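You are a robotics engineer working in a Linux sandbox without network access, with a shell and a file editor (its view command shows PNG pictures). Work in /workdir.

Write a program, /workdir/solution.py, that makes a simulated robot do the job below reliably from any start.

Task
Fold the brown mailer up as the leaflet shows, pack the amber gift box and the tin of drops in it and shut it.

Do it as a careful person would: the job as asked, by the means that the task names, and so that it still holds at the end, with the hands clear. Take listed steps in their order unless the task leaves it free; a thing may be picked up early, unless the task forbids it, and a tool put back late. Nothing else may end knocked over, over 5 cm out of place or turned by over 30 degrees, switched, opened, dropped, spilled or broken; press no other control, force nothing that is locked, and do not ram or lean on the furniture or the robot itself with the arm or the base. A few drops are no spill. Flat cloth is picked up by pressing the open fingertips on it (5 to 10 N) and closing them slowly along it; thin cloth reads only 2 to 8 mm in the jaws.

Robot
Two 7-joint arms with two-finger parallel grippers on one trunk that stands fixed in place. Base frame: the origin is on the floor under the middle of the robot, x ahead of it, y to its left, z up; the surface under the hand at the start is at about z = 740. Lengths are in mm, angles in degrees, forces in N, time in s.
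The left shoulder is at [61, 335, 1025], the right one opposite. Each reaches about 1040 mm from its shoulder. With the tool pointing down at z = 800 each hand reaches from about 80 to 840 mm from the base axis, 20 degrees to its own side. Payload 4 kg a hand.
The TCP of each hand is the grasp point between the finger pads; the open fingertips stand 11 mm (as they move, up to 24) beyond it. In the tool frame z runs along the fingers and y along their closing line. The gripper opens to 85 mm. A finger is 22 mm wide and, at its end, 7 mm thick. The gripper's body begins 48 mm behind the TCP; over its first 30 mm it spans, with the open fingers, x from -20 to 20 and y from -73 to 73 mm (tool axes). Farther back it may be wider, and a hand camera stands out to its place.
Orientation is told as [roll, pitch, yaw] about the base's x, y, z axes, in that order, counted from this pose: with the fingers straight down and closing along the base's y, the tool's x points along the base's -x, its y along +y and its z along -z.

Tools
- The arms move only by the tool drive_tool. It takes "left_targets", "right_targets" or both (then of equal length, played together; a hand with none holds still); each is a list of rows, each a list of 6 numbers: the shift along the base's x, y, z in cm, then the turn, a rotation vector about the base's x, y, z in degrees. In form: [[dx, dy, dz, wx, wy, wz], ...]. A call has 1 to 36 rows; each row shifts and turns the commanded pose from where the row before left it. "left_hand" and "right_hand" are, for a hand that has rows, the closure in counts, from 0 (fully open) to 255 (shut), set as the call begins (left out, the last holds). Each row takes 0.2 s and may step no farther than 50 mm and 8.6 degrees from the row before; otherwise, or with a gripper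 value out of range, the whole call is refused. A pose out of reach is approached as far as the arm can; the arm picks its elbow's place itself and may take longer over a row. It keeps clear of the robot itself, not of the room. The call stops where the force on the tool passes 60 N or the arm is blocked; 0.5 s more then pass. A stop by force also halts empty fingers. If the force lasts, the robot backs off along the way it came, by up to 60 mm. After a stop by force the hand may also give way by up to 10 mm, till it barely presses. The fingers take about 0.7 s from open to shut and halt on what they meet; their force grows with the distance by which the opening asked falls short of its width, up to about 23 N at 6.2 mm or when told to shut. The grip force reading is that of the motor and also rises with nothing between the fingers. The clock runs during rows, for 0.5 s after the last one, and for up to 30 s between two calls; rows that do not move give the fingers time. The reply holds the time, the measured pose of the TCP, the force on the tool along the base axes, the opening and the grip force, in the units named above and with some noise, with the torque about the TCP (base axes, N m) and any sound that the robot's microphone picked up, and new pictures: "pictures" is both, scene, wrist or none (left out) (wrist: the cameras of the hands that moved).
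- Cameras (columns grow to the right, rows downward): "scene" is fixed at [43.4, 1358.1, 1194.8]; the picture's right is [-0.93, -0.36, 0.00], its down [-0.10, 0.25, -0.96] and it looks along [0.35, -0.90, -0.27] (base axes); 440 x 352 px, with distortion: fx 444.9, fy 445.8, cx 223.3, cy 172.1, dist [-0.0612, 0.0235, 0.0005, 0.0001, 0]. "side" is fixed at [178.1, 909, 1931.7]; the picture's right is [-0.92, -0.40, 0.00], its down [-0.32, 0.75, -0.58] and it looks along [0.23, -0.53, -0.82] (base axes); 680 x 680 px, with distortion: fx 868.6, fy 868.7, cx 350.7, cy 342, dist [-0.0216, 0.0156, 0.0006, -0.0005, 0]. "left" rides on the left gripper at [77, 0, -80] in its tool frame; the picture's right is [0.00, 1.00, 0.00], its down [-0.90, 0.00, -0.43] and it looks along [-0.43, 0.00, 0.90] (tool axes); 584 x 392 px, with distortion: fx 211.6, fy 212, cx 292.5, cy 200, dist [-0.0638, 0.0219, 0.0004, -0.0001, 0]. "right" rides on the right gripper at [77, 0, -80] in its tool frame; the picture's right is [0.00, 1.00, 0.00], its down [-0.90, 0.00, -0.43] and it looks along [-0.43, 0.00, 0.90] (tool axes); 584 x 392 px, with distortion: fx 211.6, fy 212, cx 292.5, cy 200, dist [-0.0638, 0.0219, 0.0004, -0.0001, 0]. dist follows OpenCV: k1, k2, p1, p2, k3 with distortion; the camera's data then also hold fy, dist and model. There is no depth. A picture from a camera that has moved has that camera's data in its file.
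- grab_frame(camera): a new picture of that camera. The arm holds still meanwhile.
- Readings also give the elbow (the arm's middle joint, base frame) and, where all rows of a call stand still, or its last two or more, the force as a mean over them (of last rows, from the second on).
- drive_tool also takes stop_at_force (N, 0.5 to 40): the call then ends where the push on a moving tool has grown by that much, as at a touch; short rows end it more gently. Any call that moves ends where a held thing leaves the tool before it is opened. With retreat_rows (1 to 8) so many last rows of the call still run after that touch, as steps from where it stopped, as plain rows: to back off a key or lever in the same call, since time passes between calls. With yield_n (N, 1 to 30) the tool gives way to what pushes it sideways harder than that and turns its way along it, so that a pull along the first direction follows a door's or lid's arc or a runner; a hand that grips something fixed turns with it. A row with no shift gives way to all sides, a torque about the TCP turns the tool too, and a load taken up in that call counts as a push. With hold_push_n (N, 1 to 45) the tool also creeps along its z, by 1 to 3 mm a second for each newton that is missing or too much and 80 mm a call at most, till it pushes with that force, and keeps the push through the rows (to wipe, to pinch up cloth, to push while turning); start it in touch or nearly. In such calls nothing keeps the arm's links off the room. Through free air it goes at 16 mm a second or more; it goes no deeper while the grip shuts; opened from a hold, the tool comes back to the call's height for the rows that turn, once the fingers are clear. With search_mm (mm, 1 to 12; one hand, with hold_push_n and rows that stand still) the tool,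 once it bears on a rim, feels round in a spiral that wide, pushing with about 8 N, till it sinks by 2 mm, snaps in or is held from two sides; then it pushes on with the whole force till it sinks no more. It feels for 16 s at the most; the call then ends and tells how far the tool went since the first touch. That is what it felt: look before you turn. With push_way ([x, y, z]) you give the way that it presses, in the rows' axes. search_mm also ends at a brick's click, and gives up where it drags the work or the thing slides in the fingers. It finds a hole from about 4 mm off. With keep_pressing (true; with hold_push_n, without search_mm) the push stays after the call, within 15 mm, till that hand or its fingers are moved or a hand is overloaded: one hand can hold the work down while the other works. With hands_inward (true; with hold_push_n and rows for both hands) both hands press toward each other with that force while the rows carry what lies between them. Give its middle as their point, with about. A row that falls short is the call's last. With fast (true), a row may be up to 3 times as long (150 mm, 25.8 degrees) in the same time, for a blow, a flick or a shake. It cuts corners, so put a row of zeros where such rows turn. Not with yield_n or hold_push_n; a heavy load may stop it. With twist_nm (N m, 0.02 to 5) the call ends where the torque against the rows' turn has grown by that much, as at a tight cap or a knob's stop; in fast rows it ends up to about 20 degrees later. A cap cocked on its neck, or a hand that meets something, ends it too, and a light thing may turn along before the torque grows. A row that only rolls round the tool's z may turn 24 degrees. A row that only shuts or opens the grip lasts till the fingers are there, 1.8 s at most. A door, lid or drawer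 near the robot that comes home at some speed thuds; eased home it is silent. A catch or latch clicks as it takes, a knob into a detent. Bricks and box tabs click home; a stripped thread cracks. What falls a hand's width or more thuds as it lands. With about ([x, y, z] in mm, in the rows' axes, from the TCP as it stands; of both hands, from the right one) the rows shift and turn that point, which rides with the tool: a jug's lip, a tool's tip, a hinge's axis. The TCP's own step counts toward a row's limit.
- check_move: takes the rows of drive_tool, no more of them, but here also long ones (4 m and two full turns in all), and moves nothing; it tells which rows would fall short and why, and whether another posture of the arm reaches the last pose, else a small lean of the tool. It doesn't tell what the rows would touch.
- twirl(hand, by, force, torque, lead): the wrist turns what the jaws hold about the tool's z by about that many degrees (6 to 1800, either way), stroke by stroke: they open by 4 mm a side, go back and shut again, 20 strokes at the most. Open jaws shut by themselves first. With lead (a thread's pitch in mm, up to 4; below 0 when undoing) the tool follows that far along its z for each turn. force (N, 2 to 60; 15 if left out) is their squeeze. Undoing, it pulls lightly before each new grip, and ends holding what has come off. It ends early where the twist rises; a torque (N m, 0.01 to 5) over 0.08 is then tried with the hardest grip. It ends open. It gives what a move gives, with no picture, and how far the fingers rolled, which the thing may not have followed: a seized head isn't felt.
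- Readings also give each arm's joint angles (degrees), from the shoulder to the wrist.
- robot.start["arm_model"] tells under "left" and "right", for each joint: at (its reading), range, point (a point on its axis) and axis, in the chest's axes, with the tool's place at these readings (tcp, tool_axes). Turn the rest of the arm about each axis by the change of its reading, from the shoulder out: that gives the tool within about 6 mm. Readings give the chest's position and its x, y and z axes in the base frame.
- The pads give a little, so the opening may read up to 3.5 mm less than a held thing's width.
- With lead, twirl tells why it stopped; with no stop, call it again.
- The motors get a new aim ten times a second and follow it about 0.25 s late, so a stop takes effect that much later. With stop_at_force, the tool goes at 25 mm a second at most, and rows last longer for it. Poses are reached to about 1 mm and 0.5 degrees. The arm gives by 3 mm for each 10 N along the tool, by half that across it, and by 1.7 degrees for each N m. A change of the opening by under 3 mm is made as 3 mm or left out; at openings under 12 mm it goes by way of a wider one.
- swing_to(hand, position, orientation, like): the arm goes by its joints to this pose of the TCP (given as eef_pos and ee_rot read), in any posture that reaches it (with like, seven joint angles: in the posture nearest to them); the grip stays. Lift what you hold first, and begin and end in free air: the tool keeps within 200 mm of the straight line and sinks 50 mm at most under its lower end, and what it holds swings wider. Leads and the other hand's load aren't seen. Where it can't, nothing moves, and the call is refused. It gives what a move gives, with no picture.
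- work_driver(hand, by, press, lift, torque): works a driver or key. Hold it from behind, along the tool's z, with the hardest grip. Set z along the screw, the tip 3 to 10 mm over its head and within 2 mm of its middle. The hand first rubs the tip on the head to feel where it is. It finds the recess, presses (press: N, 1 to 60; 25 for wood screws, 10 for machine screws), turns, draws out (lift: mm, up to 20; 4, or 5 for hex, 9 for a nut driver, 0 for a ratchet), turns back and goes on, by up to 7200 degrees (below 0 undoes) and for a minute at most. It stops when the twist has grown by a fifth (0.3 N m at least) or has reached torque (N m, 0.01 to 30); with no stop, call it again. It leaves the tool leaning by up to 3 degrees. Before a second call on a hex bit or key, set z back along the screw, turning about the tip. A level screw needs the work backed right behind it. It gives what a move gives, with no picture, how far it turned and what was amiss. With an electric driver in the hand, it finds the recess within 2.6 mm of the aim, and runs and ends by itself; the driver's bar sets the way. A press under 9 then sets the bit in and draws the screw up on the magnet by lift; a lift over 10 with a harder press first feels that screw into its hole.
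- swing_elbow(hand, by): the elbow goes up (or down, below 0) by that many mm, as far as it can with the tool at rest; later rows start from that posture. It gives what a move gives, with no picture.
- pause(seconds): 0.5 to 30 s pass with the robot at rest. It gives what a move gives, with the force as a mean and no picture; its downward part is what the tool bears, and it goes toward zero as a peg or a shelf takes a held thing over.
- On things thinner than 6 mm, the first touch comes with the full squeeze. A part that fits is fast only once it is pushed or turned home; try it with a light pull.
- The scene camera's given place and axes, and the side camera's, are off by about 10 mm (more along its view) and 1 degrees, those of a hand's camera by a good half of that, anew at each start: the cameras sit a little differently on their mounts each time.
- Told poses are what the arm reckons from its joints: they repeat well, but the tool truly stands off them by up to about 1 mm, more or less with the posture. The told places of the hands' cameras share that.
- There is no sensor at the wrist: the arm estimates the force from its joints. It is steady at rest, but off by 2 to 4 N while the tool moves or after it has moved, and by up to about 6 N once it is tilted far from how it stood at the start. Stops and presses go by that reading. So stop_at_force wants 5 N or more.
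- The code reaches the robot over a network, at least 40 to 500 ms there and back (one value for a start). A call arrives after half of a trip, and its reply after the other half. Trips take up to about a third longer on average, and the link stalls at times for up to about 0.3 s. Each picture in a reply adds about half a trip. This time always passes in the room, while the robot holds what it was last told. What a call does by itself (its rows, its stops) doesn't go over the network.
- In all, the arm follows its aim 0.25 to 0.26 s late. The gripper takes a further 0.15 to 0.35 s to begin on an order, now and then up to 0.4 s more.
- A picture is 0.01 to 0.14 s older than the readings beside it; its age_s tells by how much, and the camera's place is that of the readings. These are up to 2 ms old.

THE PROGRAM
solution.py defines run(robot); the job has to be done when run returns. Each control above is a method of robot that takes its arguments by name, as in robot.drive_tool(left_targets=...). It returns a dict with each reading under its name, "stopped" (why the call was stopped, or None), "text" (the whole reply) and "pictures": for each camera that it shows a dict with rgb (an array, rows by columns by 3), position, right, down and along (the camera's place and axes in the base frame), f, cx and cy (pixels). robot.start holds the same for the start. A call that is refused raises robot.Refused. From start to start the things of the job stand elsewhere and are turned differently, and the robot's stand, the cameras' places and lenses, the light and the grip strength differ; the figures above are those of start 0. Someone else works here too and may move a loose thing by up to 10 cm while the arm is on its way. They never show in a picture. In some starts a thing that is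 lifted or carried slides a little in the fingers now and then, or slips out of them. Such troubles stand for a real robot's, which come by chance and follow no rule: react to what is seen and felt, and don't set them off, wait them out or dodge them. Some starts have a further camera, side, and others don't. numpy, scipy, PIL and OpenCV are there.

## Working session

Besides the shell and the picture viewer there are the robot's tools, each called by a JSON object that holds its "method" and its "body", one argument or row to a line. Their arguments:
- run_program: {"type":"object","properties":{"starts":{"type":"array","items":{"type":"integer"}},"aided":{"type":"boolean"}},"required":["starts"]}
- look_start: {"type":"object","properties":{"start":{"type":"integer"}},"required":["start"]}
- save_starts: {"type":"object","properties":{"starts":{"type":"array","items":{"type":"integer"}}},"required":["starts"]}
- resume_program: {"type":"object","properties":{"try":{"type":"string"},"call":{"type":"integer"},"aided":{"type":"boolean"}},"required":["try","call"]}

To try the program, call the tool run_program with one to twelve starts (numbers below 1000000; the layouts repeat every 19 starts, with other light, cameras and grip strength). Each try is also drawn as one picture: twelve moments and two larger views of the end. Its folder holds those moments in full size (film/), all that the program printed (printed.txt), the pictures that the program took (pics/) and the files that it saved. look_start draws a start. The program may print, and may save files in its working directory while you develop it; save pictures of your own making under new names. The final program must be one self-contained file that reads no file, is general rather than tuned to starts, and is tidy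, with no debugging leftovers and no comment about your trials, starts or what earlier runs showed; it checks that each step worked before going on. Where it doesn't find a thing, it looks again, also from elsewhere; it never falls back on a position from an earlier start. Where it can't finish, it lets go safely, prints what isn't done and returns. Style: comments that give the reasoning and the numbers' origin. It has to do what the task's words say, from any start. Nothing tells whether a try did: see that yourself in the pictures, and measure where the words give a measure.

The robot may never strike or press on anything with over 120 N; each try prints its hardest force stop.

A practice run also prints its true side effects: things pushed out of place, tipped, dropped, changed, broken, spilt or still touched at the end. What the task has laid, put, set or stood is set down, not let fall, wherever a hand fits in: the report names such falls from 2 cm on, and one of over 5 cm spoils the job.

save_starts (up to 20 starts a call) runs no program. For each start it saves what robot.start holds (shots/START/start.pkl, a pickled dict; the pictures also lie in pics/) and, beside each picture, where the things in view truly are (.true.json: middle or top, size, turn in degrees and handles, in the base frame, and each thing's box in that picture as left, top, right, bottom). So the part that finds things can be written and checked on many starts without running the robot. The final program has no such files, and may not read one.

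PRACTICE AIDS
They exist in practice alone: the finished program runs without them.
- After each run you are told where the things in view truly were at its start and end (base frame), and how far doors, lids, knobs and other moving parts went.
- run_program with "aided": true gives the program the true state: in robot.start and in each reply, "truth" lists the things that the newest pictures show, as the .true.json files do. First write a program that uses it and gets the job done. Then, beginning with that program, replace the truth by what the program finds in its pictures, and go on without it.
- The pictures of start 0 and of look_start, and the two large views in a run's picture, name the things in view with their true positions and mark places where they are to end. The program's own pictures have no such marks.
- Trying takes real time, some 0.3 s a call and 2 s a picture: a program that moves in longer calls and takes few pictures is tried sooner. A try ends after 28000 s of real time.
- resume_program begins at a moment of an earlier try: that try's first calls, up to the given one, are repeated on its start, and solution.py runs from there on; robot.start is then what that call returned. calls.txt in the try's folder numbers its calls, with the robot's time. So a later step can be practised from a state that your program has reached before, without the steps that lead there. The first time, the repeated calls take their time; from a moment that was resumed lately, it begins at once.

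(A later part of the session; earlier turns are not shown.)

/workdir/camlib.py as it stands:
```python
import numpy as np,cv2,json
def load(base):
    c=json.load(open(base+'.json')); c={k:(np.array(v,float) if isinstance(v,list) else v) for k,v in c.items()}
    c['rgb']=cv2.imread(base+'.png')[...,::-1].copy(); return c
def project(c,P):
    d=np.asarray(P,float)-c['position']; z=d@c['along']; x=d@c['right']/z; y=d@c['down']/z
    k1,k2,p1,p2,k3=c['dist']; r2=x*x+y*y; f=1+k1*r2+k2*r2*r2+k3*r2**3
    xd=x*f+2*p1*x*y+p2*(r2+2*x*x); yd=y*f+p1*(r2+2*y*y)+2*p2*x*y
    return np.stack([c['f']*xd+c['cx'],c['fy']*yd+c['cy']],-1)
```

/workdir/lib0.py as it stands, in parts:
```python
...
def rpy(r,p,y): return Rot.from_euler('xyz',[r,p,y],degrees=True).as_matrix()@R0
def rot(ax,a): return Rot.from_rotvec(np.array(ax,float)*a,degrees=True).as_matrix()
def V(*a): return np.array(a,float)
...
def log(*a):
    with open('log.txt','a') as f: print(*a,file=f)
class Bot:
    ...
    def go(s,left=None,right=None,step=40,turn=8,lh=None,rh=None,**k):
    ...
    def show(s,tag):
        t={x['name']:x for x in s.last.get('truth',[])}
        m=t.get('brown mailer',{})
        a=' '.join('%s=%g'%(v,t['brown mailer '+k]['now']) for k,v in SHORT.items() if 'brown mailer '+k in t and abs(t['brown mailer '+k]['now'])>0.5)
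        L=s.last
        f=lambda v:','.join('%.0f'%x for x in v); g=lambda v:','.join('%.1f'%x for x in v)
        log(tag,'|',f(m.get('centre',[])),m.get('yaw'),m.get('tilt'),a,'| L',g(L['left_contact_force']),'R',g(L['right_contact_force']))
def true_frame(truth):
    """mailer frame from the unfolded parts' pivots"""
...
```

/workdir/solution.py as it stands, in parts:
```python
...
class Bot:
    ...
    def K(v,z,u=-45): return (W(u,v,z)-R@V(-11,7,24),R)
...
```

```bash
cd /workdir; cat > t5.py <<'E'
import json,glob,numpy as np
from lib0 import *
for s in range(19):
    T={}
    for f in glob.glob(f'shots/{s}/pics/*.true.json'):
        for t in json.load(open(f))['things']: T[t['name']]=t
    c,yaw,M=true_frame(list(T.values()))
    loc=lambda n: np.round((M.T@(np.array(T[n]['centre'])-c))[:2]) if n in T else None
    print(s,np.round(c[:2]),round(yaw),'box',T['amber gift box']['centre'][:2],T['amber gift box']['yaw'],'tin',T['tin of drops']['centre'][:2],[k for k in T if 'mailer' not in k and k not in('amber gift box','tin of drops')])
E
python3 t5.py; ls runs/*/pics | head -80; python3 - <<'E'
import pickle
s=pickle.load(open('/workdir/shots/5/start.pkl','rb'))
print(s['arm_model'])
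E
```

```text
0 [480. 166.] -58 box [483.0, 561.0] 50.0 tin [533.0, -177.0] []
1 [482.  18.] -155 box [308.0, 172.0] 12.0 tin [518.0, -360.0] []
2 [533. 109.] 156 box [601.0, 424.0] 152.0 tin [416.0, -327.0] []
3 [507. -19.] -144 box [519.0, 312.0] 154.0 tin [414.0, -323.0] []
4 [541.  58.] 145 box [570.0, 326.0] -9.0 tin [639.0, -290.0] []
5 [431. -50.] -89 box [655.0, 203.0] -127.0 tin [607.0, -255.0] []
6 [502.  87.] -111 box [613.0, 449.0] -163.0 tin [647.0, -246.0] []
7 [432.  35.] -51 box [372.0, 361.0] -154.0 tin [508.0, -252.0] []
8 [412.  84.] -98 box [599.0, 293.0] -24.0 tin [470.0, -227.0] []
9 [437. -43.] -55 box [416.0, 253.0] 53.0 tin [360.0, -318.0] []
10 [396. -14.] -111 box [451.0, 321.0] -163.0 tin [422.0, -324.0] []
11 [370. -44.] -127 box [376.0, 254.0] -53.0 tin [392.0, -449.0] []
12 [ 522. -133.] -44 box [490.0, 239.0] 80.0 tin [347.0, -318.0] []
13 [519. -17.] -60 box [555.0, 266.0] 66.0 tin [507.0, -486.0] []
14 [ 435. -158.] -49 box [272.0, 247.0] -122.0 tin [462.0, -532.0] []
15 [ 542. -123.] -150 box [596.0, 134.0] -109.0 tin [599.0, -536.0] []
16 [459. -36.] -144 box [417.0, 313.0] -67.0 tin [512.0, -417.0] []
17 [422. 200.] -152 box [398.0, 446.0] -67.0 tin [610.0, -254.0] []
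18 [ 503. -126.] -23 box [396.0, 261.0] 83.0 tin [355.0, -354.0] []
runs/002_start5/pics:
000_left.json
000_left.png
000_right.json
000_right.png
000_scene.json
000_scene.png
000_side.json
000_side.png
002_left.json
002_left.png
003_left.json
003_left.png
004_left.json
004_left.png
006_left.json
006_left.png
007_left.json
007_left.png
008_left.json
008_left.png
010_left.json
010_left.png
011_left.json
011_left.png
012_left.json
012_left.png
014_right.json
014_right.png
014_scene.json
014_scene.png
015_side.json
015_side.png

runs/003_start5/pics:
000_left.json
000_left.png
000_right.json
000_right.png
000_scene.json
000_scene.png
000_side.json
000_side.png
001_left.json
001_left.png
001_right.json
001_right.png
001_scene.json
001_scene.png
006_left.json
006_left.png
006_scene.json
006_scene.png
008_left.json
008_left.png
008_scene.json
008_scene.png
010_left.json
010_left.png
010_scene.json
010_scene.png

runs/004_start5/pics:
000_left.json
000_left.png
000_right.json
000_right.png
000_scene.json
000_scene.png
000_side.json
000_side.png
001_left.json
001_left.png
001_right.json
001_right.png
001_scene.json
001_scene.png
013_left.json
013_left.png
013_scene.json
{'left': {'at': [-4.65, 28.76, -34.24, 85.23, 16.69, 71.03, 148.34], 'range': [[-175.0, 175.0], [-126.0, 126.0], [-175.0, 175.0], [2.0, 145.0], [-175.0, 175.0], [-117.0, 117.0], [-175.0, 175.0]], 'point': [[60.0, 330.0, -128.4], [59.6, 335.4, 0.0], [159.9, 349.9, 184.4], [258.1, 352.6, 370.6], [423.2, 243.5, 304.9], [508.4, 190.7, 270.6], [508.7, 190.5, 103.2]], 'axis': [[0.0, 0.0, -1.0], [-0.081, 0.9967, 0.0], [0.4796, 0.039, 0.8766], [0.4247, 0.8639, -0.2708], [0.8051, -0.4972, -0.3234], [0.5257, 0.8506, 0.0011], [0.002, 0.0001, -1.0]], 'slides': [False, False, False, False, False, False, False], 'tcp': [508.9,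 190.5, -38.9], 'tool_axes': [[-1.0, 0.001, -0.002], [0.001, 1.0, 0.0001], [0.002, 0.0001, -1.0]]}, 'right': {'at': [-29.26, 41.74, -61.81, 81.11, 36.72, 78.68, 146.66], 'range': [[-175.0, 175.0], [-126.0, 126.0], [-175.0, 175.0], [2.0, 145.0], [-175.0, 175.0], [-117.0, 117.0], [-175.0, 175.0]], 'point': [[60.0, -330.0, -128.4], [57.4, -334.7, 0.0], [176.4, -408.7, 157.0], [296.4, -472.5, 317.7], [465.0, -355.5, 280.7], [551.7, -298.2, 260.0], [551.7, -297.9, 92.6]], 'axis': [[0.0, 0.0, 1.0], [0.4888, 0.8724, 0.0], [-0.5807, 0.3254, -0.7462], [-0.3428, 0.7337, 0.5867], [-0.8193, -0.5391, 0.1954], [-0.5496, 0.8354, 0.0003], [-0.0005, -0.0007, 1.0]], 'slides': [False, False, False, False, False, False, False], 'tcp': [551.8, -297.8, -49.5], 'tool_axes': [[-1.0, 0.0, -0.0005], [0.0, 1.0, 0.0007], [0.0005, 0.0007, -1.0]]}}
```

View /workdir/view/ortho.png

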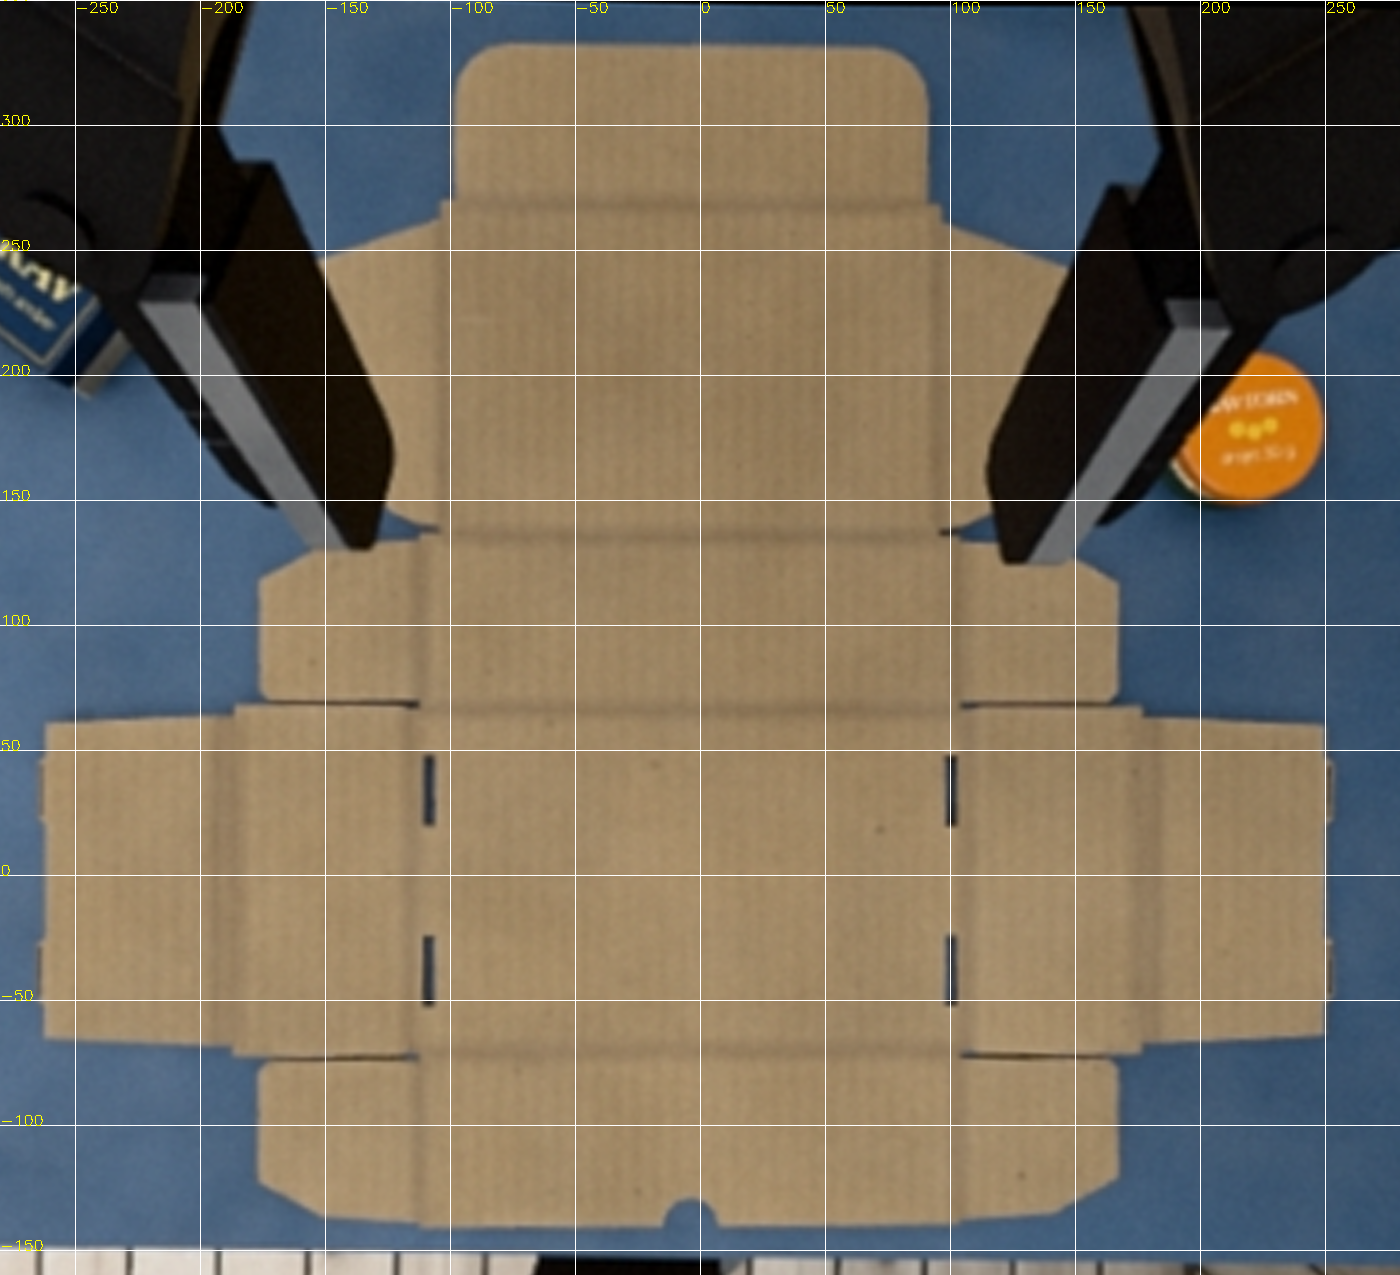

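```bash
cd /workdir; cat > t6.py <<'E'
import json,glob,numpy as np,cv2
from lib0 import *
from camlib import *
out=[]
for s in (2,3,4,11,16,17):
    T={}
    for f in glob.glob(f'shots/{s}/pics/*.true.json'):
        for t in json.load(open(f))['things']: T[t['name']]=t
    c,yaw,M=true_frame(list(T.values()))
    cam=load(f'shots/{s}/pics/000_right')
    u,v=np.meshgrid(np.arange(-190,190,.6),np.arange(345,50,-.6))
    P=c+np.stack([u,v,0*u+3],-1)@M.T
    px=project(cam,P).astype(np.float32)
    im=cv2.remap(cam['rgb'],px[...,0],px[...,1],cv2.INTER_CUBIC)[...,::-1].copy()
    for x in range(-150,200,50): cv2.line(im,(int((x+190)/.6),0),(int((x+190)/.6),999),(255,255,255),1)
    for y in range(100,350,50): cv2.line(im,(0,int((345-y)/.6)),(999,int((345-y)/.6)),(255,255,255),1)
    out.append(im)
cv2.imwrite('view/a.png',np.vstack([np.hstack(out[:2]),np.hstack(out[2:4]),np.hstack(out[4:])]))
E
python3 t6.py
```

```text
(no output)
```

View /workdir/view/a.png

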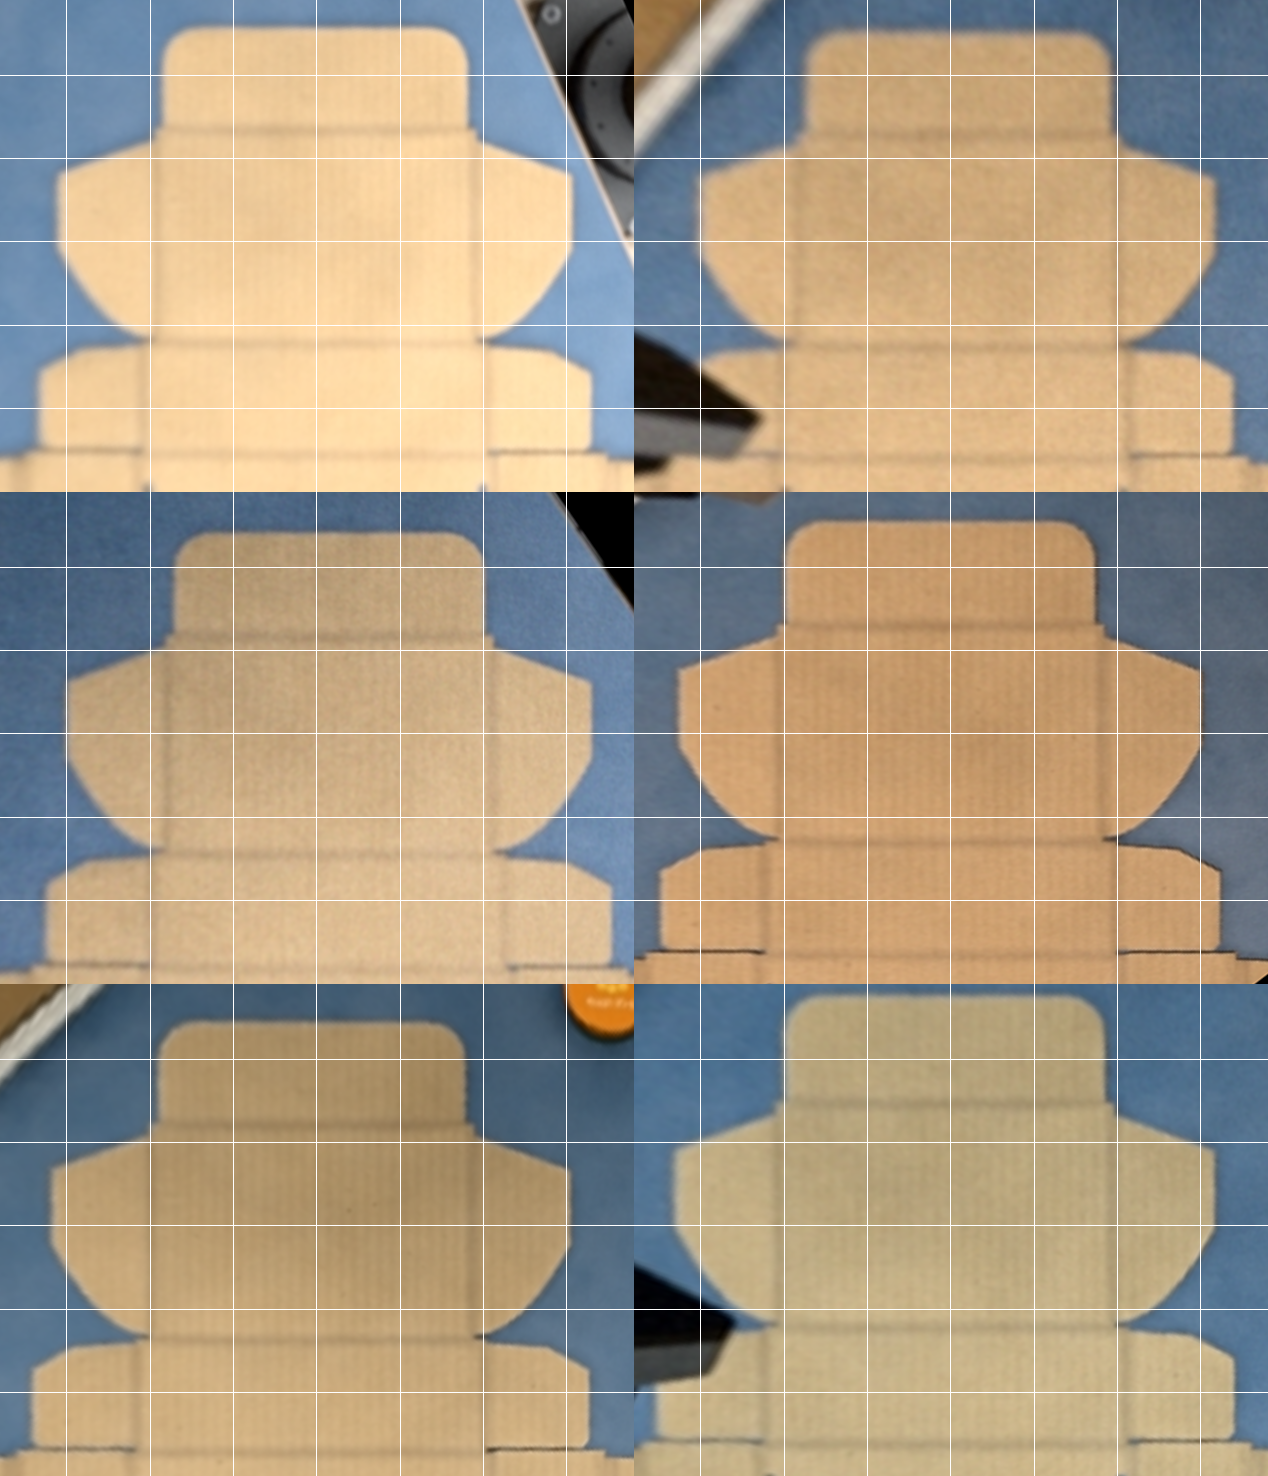

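```bash
cd /workdir; cat lib0.py > solution.py; cat >> solution.py <<'E'
def ang(b,n): return {x['name']:x for x in b.last['truth']}['brown mailer '+n]['now']
def run(robot):
    t0=time.time()
    b=Bot(robot)
    c,yaw,M=true_frame(robot.start['truth']); ps=yaw+90
    W=lambda u,v,z: c+M@V(u,v,z)
    def P(u,v,z,R,t): return (W(u,v,z)-R@V(*t),R)
    def rd(tag): b.show(tag)
    Rh=rpy(30,0,ps); H=lambda u,v,z,R=Rh:P(u,v,z,R,(0,-7,24))
    Rl=rpy(0,0,ps+19); K=lambda u,v,z:P(u,v,z,Rl,(11,0,24))
    b.go(left=[P(0,120,230,rpy(0,20,ps),(0,0,0))],right=[P(260,0,200,rpy(0,0,ps),(0,0,0))],lh=0,rh=255,pictures='wrist')
    log(len(b.last['truth']),c,yaw)
    def E(th,d):
        t=np.radians(th); r=183-d*0.95
        return K(-122+d*0.32,66.7+r*np.cos(t),r*np.sin(t)-1)
    b.go(left=[K(-125,260,30)],right=[H(-35,25,30)],lh=255,rh=255)
    b.go(left=[K(-125,260,-1)],right=[H(-35,25,-11)],step=10); rd('down')
    b.go(left=[E(0,6)],step=4); rd('preload')
    b.go(left=[E(a,6) for a in (1,2,4,6,9,12,15)]); rd('15')
    b.go(left=[E(a,6) for a in (20,25,30)]); rd('30')
    b.go(left=[E(a,6) for a in (35,40,45)]); rd('45')
    b.go(left=[E(a,6) for a in (40,35,30,25)]+[E(22,-15)]); rd('rel')
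    Rs=rpy(-50,0,ps)
    def S(th,u=-130,r=140):
        t=np.radians(th); cs,sn=np.cos(t),np.sin(t)
        o=1.5+11*sn+(32*cs if cs>0 else -5.4*cs)
        return P(u,66.7+r*cs+o*sn,max(7,1.5+r*sn-o*cs),Rs,(0,0,24))
    b.go(left=[K(-200,250,80),P(-190,207,30,Rs,(0,0,24)),S(0,-180)]); b.go(left=[S(0)],step=10); rd('under')
    for a in (30,55,80):
        b.go(left=[S(t) for t in range(a-20,a+1,5)]); rd('S%d'%a)
    b.go(left=[S(t) for t in range(75,34,-5)]); rd('back')
    Ro=M@rot([0,1,0],25)@M.T@rpy(0,0,ps-90); O=lambda z:P(225,0,z,Ro,(0,0,11))
    b.go(right=[H(-35,25,40),H(150,0,60),O(40)],rh=0); b.go(right=[O(-11)],step=10); rd('side hold')
    cur=35
    for a in (110,135,150,165,176):
        b.go(left=[S(t) for t in np.linspace(cur,a,int((a-cur)/6)+1)]); rd('S%d'%a)
        cur=0.6*(a-11)-15
        mid=(a+cur+15)/2
        b.go(left=[S(t) for t in np.linspace(a,mid,7)]); rd('   half')
        b.go(left=[S(t) for t in np.linspace(mid,cur,8)]); rd('   rest')
    b.go(left=[S(cur,-220),P(-220,-100,120,rpy(0,0,ps),(0,0,24))],right=[O(60),P(200,-40,80,rpy(0,0,ps),(0,0,24))],rh=255); rd('free')
    Rh=rpy(35,0,ps); Rf=rpy(0,0,ps)
    def F(th,d,z0=-1):
        t=np.radians(th); r=68.6-d
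        return P(-45,-66.7-r*np.cos(t),r*np.sin(t)+z0,Rf,(-11,0,24))
    b.go(left=[F(0,-10,30)],right=[H(-35,-15,30,Rh)],lh=255)
    b.go(left=[F(0,-10)],right=[H(-35,-15,-16,Rh)],step=10); rd('down')
    for d,st in ((8,8),(11,8),(14,8),(11,4)):
        b.go(left=[F(0,d)],step=4); rd('pre %d %d'%(d,st))
        b.go(left=[F(a,d) for a in range(4,45,st)]); rd('  lift')
        b.go(left=[F(44,-20),F(0,-10,10),F(0,-10)],step=10); rd('  rel')
        if ang(b,'front wall')>3: break
    b.go(left=[F(0,-20,100)],right=[H(100,-15,100,Rh)],pictures='both')
    log('real',time.time()-t0,'sim',b.last['time_s'])
E
```

```text
(no output)
```

{"method": "run_program", "body": {
  "starts": [5,8,10],
  "aided": true
}}

```text
start 5: the program ran to its end; ended at 98 s after 41 calls; force stops 0; side effects: none; picture: runs/011_start5/film.png
truly, at the start (base frame, mm): brown mailer middle [431.0, -50.0, 741.0], turned -89.0 degrees; amber gift box middle [655.0, 203.0, 751.0], turned -127.0 degrees; brown mailer inside top [435.0, -50.0, 743.0], turned -89.0 degrees; tin of drops middle [607.0, -255.0, 750.0], turned -81.0 degrees; brown mailer left inner wall middle [427.0, 167.0, 741.0], turned to 0.0 degrees (shut 90.0, open 0.0); brown mailer right back ear middle [533.0, -183.0, 741.0], turned to 0.0 degrees (shut 90.0, open 0.0); brown mailer right inner wall middle [435.0, -266.0, 741.0], turned to 0.0 degrees (shut 90.0, open 0.0); brown mailer left wall top middle [427.0, 130.0, 741.0], turned to 0.0 degrees (shut 90.0, open 0.0); brown mailer left back ear middle [527.0, 87.0, 741.0], turned to 0.0 degrees (shut 90.0, open 0.0); brown mailer right wall top middle [434.0, -230.0, 741.0], turned to 0.0 degrees (shut 90.0, open 0.0); brown mailer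 left outer wall middle [428.0, 93.0, 741.0], turned to 0.0 degrees (shut 90.0, open 0.0); brown mailer right lid wing middle [634.0, -168.0, 741.0], turned to 0.0 degrees (shut 90.0, open 0.0); brown mailer right outer wall middle [434.0, -192.0, 741.0], turned to 0.0 degrees (shut 90.0, open 0.0); brown mailer left lid wing middle [629.0, 77.0, 741.0], turned to 0.0 degrees (shut 90.0, open 0.0); brown mailer left front ear middle [329.0, 83.0, 741.0], turned to -0.0 degrees (shut 90.0, open 0.0); brown mailer right front ear middle [334.0, -187.0, 741.0], turned to -0.0 degrees (shut 90.0, open 0.0)
truly, at the end (base frame, mm): brown mailer middle [433.0, -59.0, 742.0], turned -89.0 degrees; amber gift box middle [666.0, 156.0, 751.0], turned -126.0 degrees; brown mailer inside top [437.0, -59.0, 743.0], turned -89.0 degrees; tin of drops middle [607.0, -255.0, 750.0], turned -81.0 degrees; brown mailer right outer wall middle [435.0, -201.0, 742.0], turned to -0.0 degrees (shut 90.0, open 0.0); brown mailer right front ear middle [336.0, -195.0, 748.0], turned to -0.0 degrees (shut 90.0, open 0.0); brown mailer right wall top middle [436.0, -239.0, 742.0], turned to -0.0 degrees (shut 90.0, open 0.0); brown mailer front wall middle [333.0, -60.0, 749.0], turned to 11.6 degrees (shut 90.0, open 0.0); brown mailer left front ear middle [332.0, 75.0, 748.0], turned to -0.0 degrees (shut 90.0, open 0.0); brown mailer right back ear middle [534.0, -192.0, 746.0], turned to -0.0 degrees (shut 90.0, open 0.0); brown mailer right inner wall middle [436.0, -275.0, 742.0], turned to 0.1 degrees (shut 90.0, open 0.0); brown mailer back wall middle [533.0, -57.0, 746.0], turned to 7.2 degrees (shut 90.0, open 0.0); brown mailer left outer wall middle [431.0, 84.0, 742.0],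 turned to 0.0 degrees (shut 90.0, open 0.0); brown mailer left wall top middle [430.0, 121.0, 742.0], turned to -0.0 degrees (shut 90.0, open 0.0); brown mailer right lid wing middle [634.0, -178.0, 757.0], turned to -0.1 degrees (shut 90.0, open 0.0); brown mailer left inner wall middle [430.0, 158.0, 742.0], turned to -0.0 degrees (shut 90.0, open 0.0)
truly, parts that move: brown mailer left inner wall turns from 90 (shut) to 0 (open) degrees: 0 at the start, 0 to 0 on the way, -0 at the end; brown mailer right back ear turns from 90 (shut) to 0 (open) degrees: 0 at the start, 0 to 0 on the way, -0 at the end; brown mailer right inner wall turns from 90 (shut) to 0 (open) degrees: 0 at the start, 0 to 0.1 on the way, 0.1 at the end; brown mailer left wall top turns from 90 (shut) to 0 (open) degrees: 0 at the start, 0 to 0 on the way, -0 at the end; brown mailer left back ear turns from 90 (shut) to 0 (open) degrees: 0 at the start, 0 to 0 on the way, -0 at the end; brown mailer right wall top turns from 90 (shut) to 0 (open) degrees: 0 at the start, -0.1 to 0 on the way, -0 at the end; brown mailer left outer wall turns from 90 (shut) to 0 (open) degrees: 0 at the start, 0 to 0.1 on the way, 0 at the end; brown mailer right lid wing turns from 90 (shut) to 0 (open) degrees: 0 at the start, -0.1 to 0 on the way, -0.1 at the end

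start 8: the program ran to its end; ended at 109 s after 47 calls; force stops 0; side effects: none; picture: runs/011_start8/film.png
truly, at the start (base frame, mm): brown mailer middle [412.0, 84.0, 741.0], turned -98.0 degrees; amber gift box middle [599.0, 293.0, 751.0], turned -24.0 degrees; brown mailer inside top [416.0, 83.0, 743.0], turned -98.0 degrees; tin of drops middle [470.0, -227.0, 750.0], turned 62.0 degrees; brown mailer left back ear middle [530.0, 203.0, 741.0], turned to 0.0 degrees (shut 90.0, open 0.0); brown mailer left outer wall middle [433.0, 225.0, 741.0], turned to 0.0 degrees (shut 90.0, open 0.0); brown mailer left wall top middle [438.0, 262.0, 741.0], turned to 0.0 degrees (shut 90.0, open 0.0); brown mailer right back ear middle [491.0, -64.0, 741.0], turned to 0.0 degrees (shut 90.0, open 0.0); brown mailer left inner wall middle [444.0, 298.0, 741.0], turned to 0.0 degrees (shut 90.0, open 0.0); brown mailer right lid wing middle [593.0, -66.0, 741.0], turned to 0.0 degrees (shut 90.0, open 0.0); brown mailer right wall top middle [386.0, -94.0, 741.0], turned to 0.0 degrees (shut 90.0, open 0.0); brown mailer right inner wall middle [381.0, -131.0, 741.0], turned to 0.0 degrees (shut 90.0, open 0.0); brown mailer left lid wing middle [628.0, 176.0, 741.0], turned to 0.0 degrees (shut 90.0, open 0.0); brown mailer right outer wall middle [392.0, -57.0, 741.0], turned to 0.0 degrees (shut 90.0, open 0.0); brown mailer left front ear middle [334.0, 232.0, 741.0], turned to -0.0 degrees (shut 90.0, open 0.0); brown mailer back wall middle [512.0, 69.0, 741.0], turned to -0.0 degrees (shut 90.0, open 0.0)
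truly, at the end (base frame, mm): brown mailer middle [415.0, 77.0, 742.0], turned -98.0 degrees; amber gift box middle [653.0, 240.0, 751.0], turned -21.0 degrees; brown mailer inside top [418.0, 76.0, 743.0], turned -98.0 degrees; tin of drops middle [470.0, -227.0, 750.0], turned 62.0 degrees; brown mailer right outer wall middle [394.0, -64.0, 742.0], turned to 0.0 degrees (shut 90.0, open 0.0); brown mailer right wall top middle [389.0, -101.0, 742.0], turned to -0.1 degrees (shut 90.0, open 0.0); brown mailer right front ear middle [297.0, -42.0, 742.0], turned to 0.0 degrees (shut 90.0, open 0.0); brown mailer front wall middle [315.0, 91.0, 742.0], turned to 0.9 degrees (shut 90.0, open 0.0); brown mailer left front ear middle [336.0, 225.0, 742.0], turned to 0.0 degrees (shut 90.0, open 0.0); brown mailer right inner wall middle [384.0, -137.0, 742.0], turned to 0.1 degrees (shut 90.0, open 0.0); brown mailer right back ear middle [493.0, -71.0, 742.0], turned to 0.0 degrees (shut 90.0, open 0.0); brown mailer back wall middle [514.0, 63.0, 742.0], turned to -0.0 degrees (shut 90.0, open 0.0); brown mailer left outer wall middle [435.0, 218.0, 742.0], turned to 0.0 degrees (shut 90.0, open 0.0); brown mailer left wall top middle [440.0, 255.0, 742.0], turned to -0.0 degrees (shut 90.0, open 0.0); brown mailer right lid wing middle [596.0, -73.0, 742.0], turned to -0.1 degrees (shut 90.0, open 0.0); brown mailer left inner wall middle [446.0, 291.0, 742.0], turned to -0.0 degrees (shut 90.0, open 0.0)
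truly, parts that move: brown mailer left back ear turns from 90 (shut) to 0 (open) degrees: 0 at the start, 0 to 0 on the way, 0 at the end; brown mailer left outer wall turns from 90 (shut) to 0 (open) degrees: 0 at the start, 0 to 0 on the way, 0 at the end; brown mailer left wall top turns from 90 (shut) to 0 (open) degrees: 0 at the start, 0 to 0 on the way, -0 at the end; brown mailer right back ear turns from 90 (shut) to 0 (open) degrees: 0 at the start, 0 to 0 on the way, 0 at the end; brown mailer left inner wall turns from 90 (shut) to 0 (open) degrees: 0 at the start, 0 to 0 on the way, -0 at the end; brown mailer right lid wing turns from 90 (shut) to 0 (open) degrees: 0 at the start, -0.1 to 0 on the way, -0.1 at the end; brown mailer right wall top turns from 90 (shut) to 0 (open) degrees: 0 at the start, -0.1 to 0 on the way, -0.1 at the end; brown mailer right inner wall turns from 90 (shut) to 0 (open) degrees: 0 at the start, 0 to 0.1 on the way, 0.1 at the end

start 10: the program ran to its end; ended at 114 s after 47 calls; force stops 0; side effects: none; picture: runs/011_start10/film.png
truly, at the start (base frame, mm): brown mailer middle [396.0, -14.0, 741.0], turned -111.0 degrees; amber gift box middle [451.0, 321.0, 751.0], turned -163.0 degrees; brown mailer inside top [400.0, -15.0, 743.0], turned -111.0 degrees; tin of drops middle [422.0, -324.0, 750.0], turned -42.0 degrees; brown mailer left inner wall middle [473.0, 189.0, 741.0], turned to 0.0 degrees (shut 90.0, open 0.0); brown mailer left wall top middle [460.0, 154.0, 741.0], turned to 0.0 degrees (shut 90.0, open 0.0); brown mailer left outer wall middle [447.0, 120.0, 741.0], turned to 0.0 degrees (shut 90.0, open 0.0); brown mailer left back ear middle [537.0, 77.0,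 741.0], turned to 0.0 degrees (shut 90.0, open 0.0); brown mailer left front ear middle [351.0, 148.0, 741.0], turned to -0.0 degrees (shut 90.0, open 0.0); brown mailer right lid wing middle [539.0, -200.0, 741.0], turned to 0.0 degrees (shut 90.0, open 0.0); brown mailer right back ear middle [440.0, -175.0, 741.0], turned to 0.0 degrees (shut 90.0, open 0.0); brown mailer left lid wing middle [627.0, 29.0, 741.0], turned to 0.0 degrees (shut 90.0, open 0.0); brown mailer right wall top middle [332.0, -182.0, 741.0], turned to 0.0 degrees (shut 90.0, open 0.0); brown mailer right outer wall middle [345.0, -147.0, 741.0], turned to 0.0 degrees (shut 90.0, open 0.0); brown mailer right inner wall middle [318.0, -216.0, 741.0], turned to 0.0 degrees (shut 90.0, open 0.0); brown mailer lid middle [582.0, -85.0, 741.0], turned to 0.0 degrees (shut 90.0, open 0.0)
truly, at the end (base frame, mm): brown mailer middle [404.0, -16.0, 742.0], turned -119.0 degrees; amber gift box middle [451.0, 321.0, 751.0], turned -163.0 degrees; brown mailer inside top [408.0, -18.0, 743.0], turned -119.0 degrees; tin of drops middle [422.0, -324.0, 750.0], turned -42.0 degrees; brown mailer front wall middle [316.0, 32.0, 742.0], turned to 0.1 degrees (shut 90.0, open 0.0); brown mailer right outer wall middle [336.0, -141.0, 742.0], turned to 0.0 degrees (shut 90.0, open 0.0); brown mailer left front ear middle [382.0, 150.0, 742.0], turned to 0.0 degrees (shut 90.0, open 0.0); brown mailer back wall middle [493.0, -64.0, 745.0], turned to 5.2 degrees (shut 90.0, open 0.0); brown mailer right front ear middle [253.0, -87.0, 742.0], turned to 0.0 degrees (shut 90.0, open 0.0); brown mailer right wall top middle [318.0, -174.0, 742.0], turned to -0.0 degrees (shut 90.0, open 0.0); brown mailer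 right back ear middle [427.0, -182.0, 744.0], turned to -0.0 degrees (shut 90.0, open 0.0); brown mailer right inner wall middle [300.0, -206.0, 742.0], turned to 0.0 degrees (shut 90.0, open 0.0); brown mailer left outer wall middle [473.0, 109.0, 742.0], turned to 0.0 degrees (shut 90.0, open 0.0); brown mailer lid middle [579.0, -111.0, 757.0], turned to 3.4 degrees (shut 90.0, open 0.0); brown mailer left back ear middle [556.0, 55.0, 744.0], turned to -0.0 degrees (shut 90.0, open 0.0); brown mailer right lid wing middle [521.0, -219.0, 758.0], turned to -0.0 degrees (shut 90.0, open 0.0)
truly, parts that move: brown mailer left inner wall turns from 90 (shut) to 0 (open) degrees: 0 at the start, 0 to 0 on the way, -0 at the end; brown mailer left wall top turns from 90 (shut) to 0 (open) degrees: 0 at the start, 0 to 0 on the way, -0 at the end; brown mailer left outer wall turns from 90 (shut) to 0 (open) degrees: 0 at the start, 0 to 0 on the way, 0 at the end; brown mailer left back ear turns from 90 (shut) to 0 (open) degrees: 0 at the start, 0 to 0 on the way, -0 at the end; brown mailer left front ear turns from 90 (shut) to 0 (open) degrees: -0 at the start, -0 to -0 on the way, 0 at the end; brown mailer right lid wing turns from 90 (shut) to 0 (open) degrees: 0 at the start, 0 to 0 on the way, -0 at the end; brown mailer right back ear turns from 90 (shut) to 0 (open) degrees: 0 at the start, 0 to 0 on the way, -0 at the end; brown mailer left lid wing turns from 90 (shut) to 0 (open) degrees: 0 at the start, 0 to 21.9 on the way, 11.9 at the end
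```

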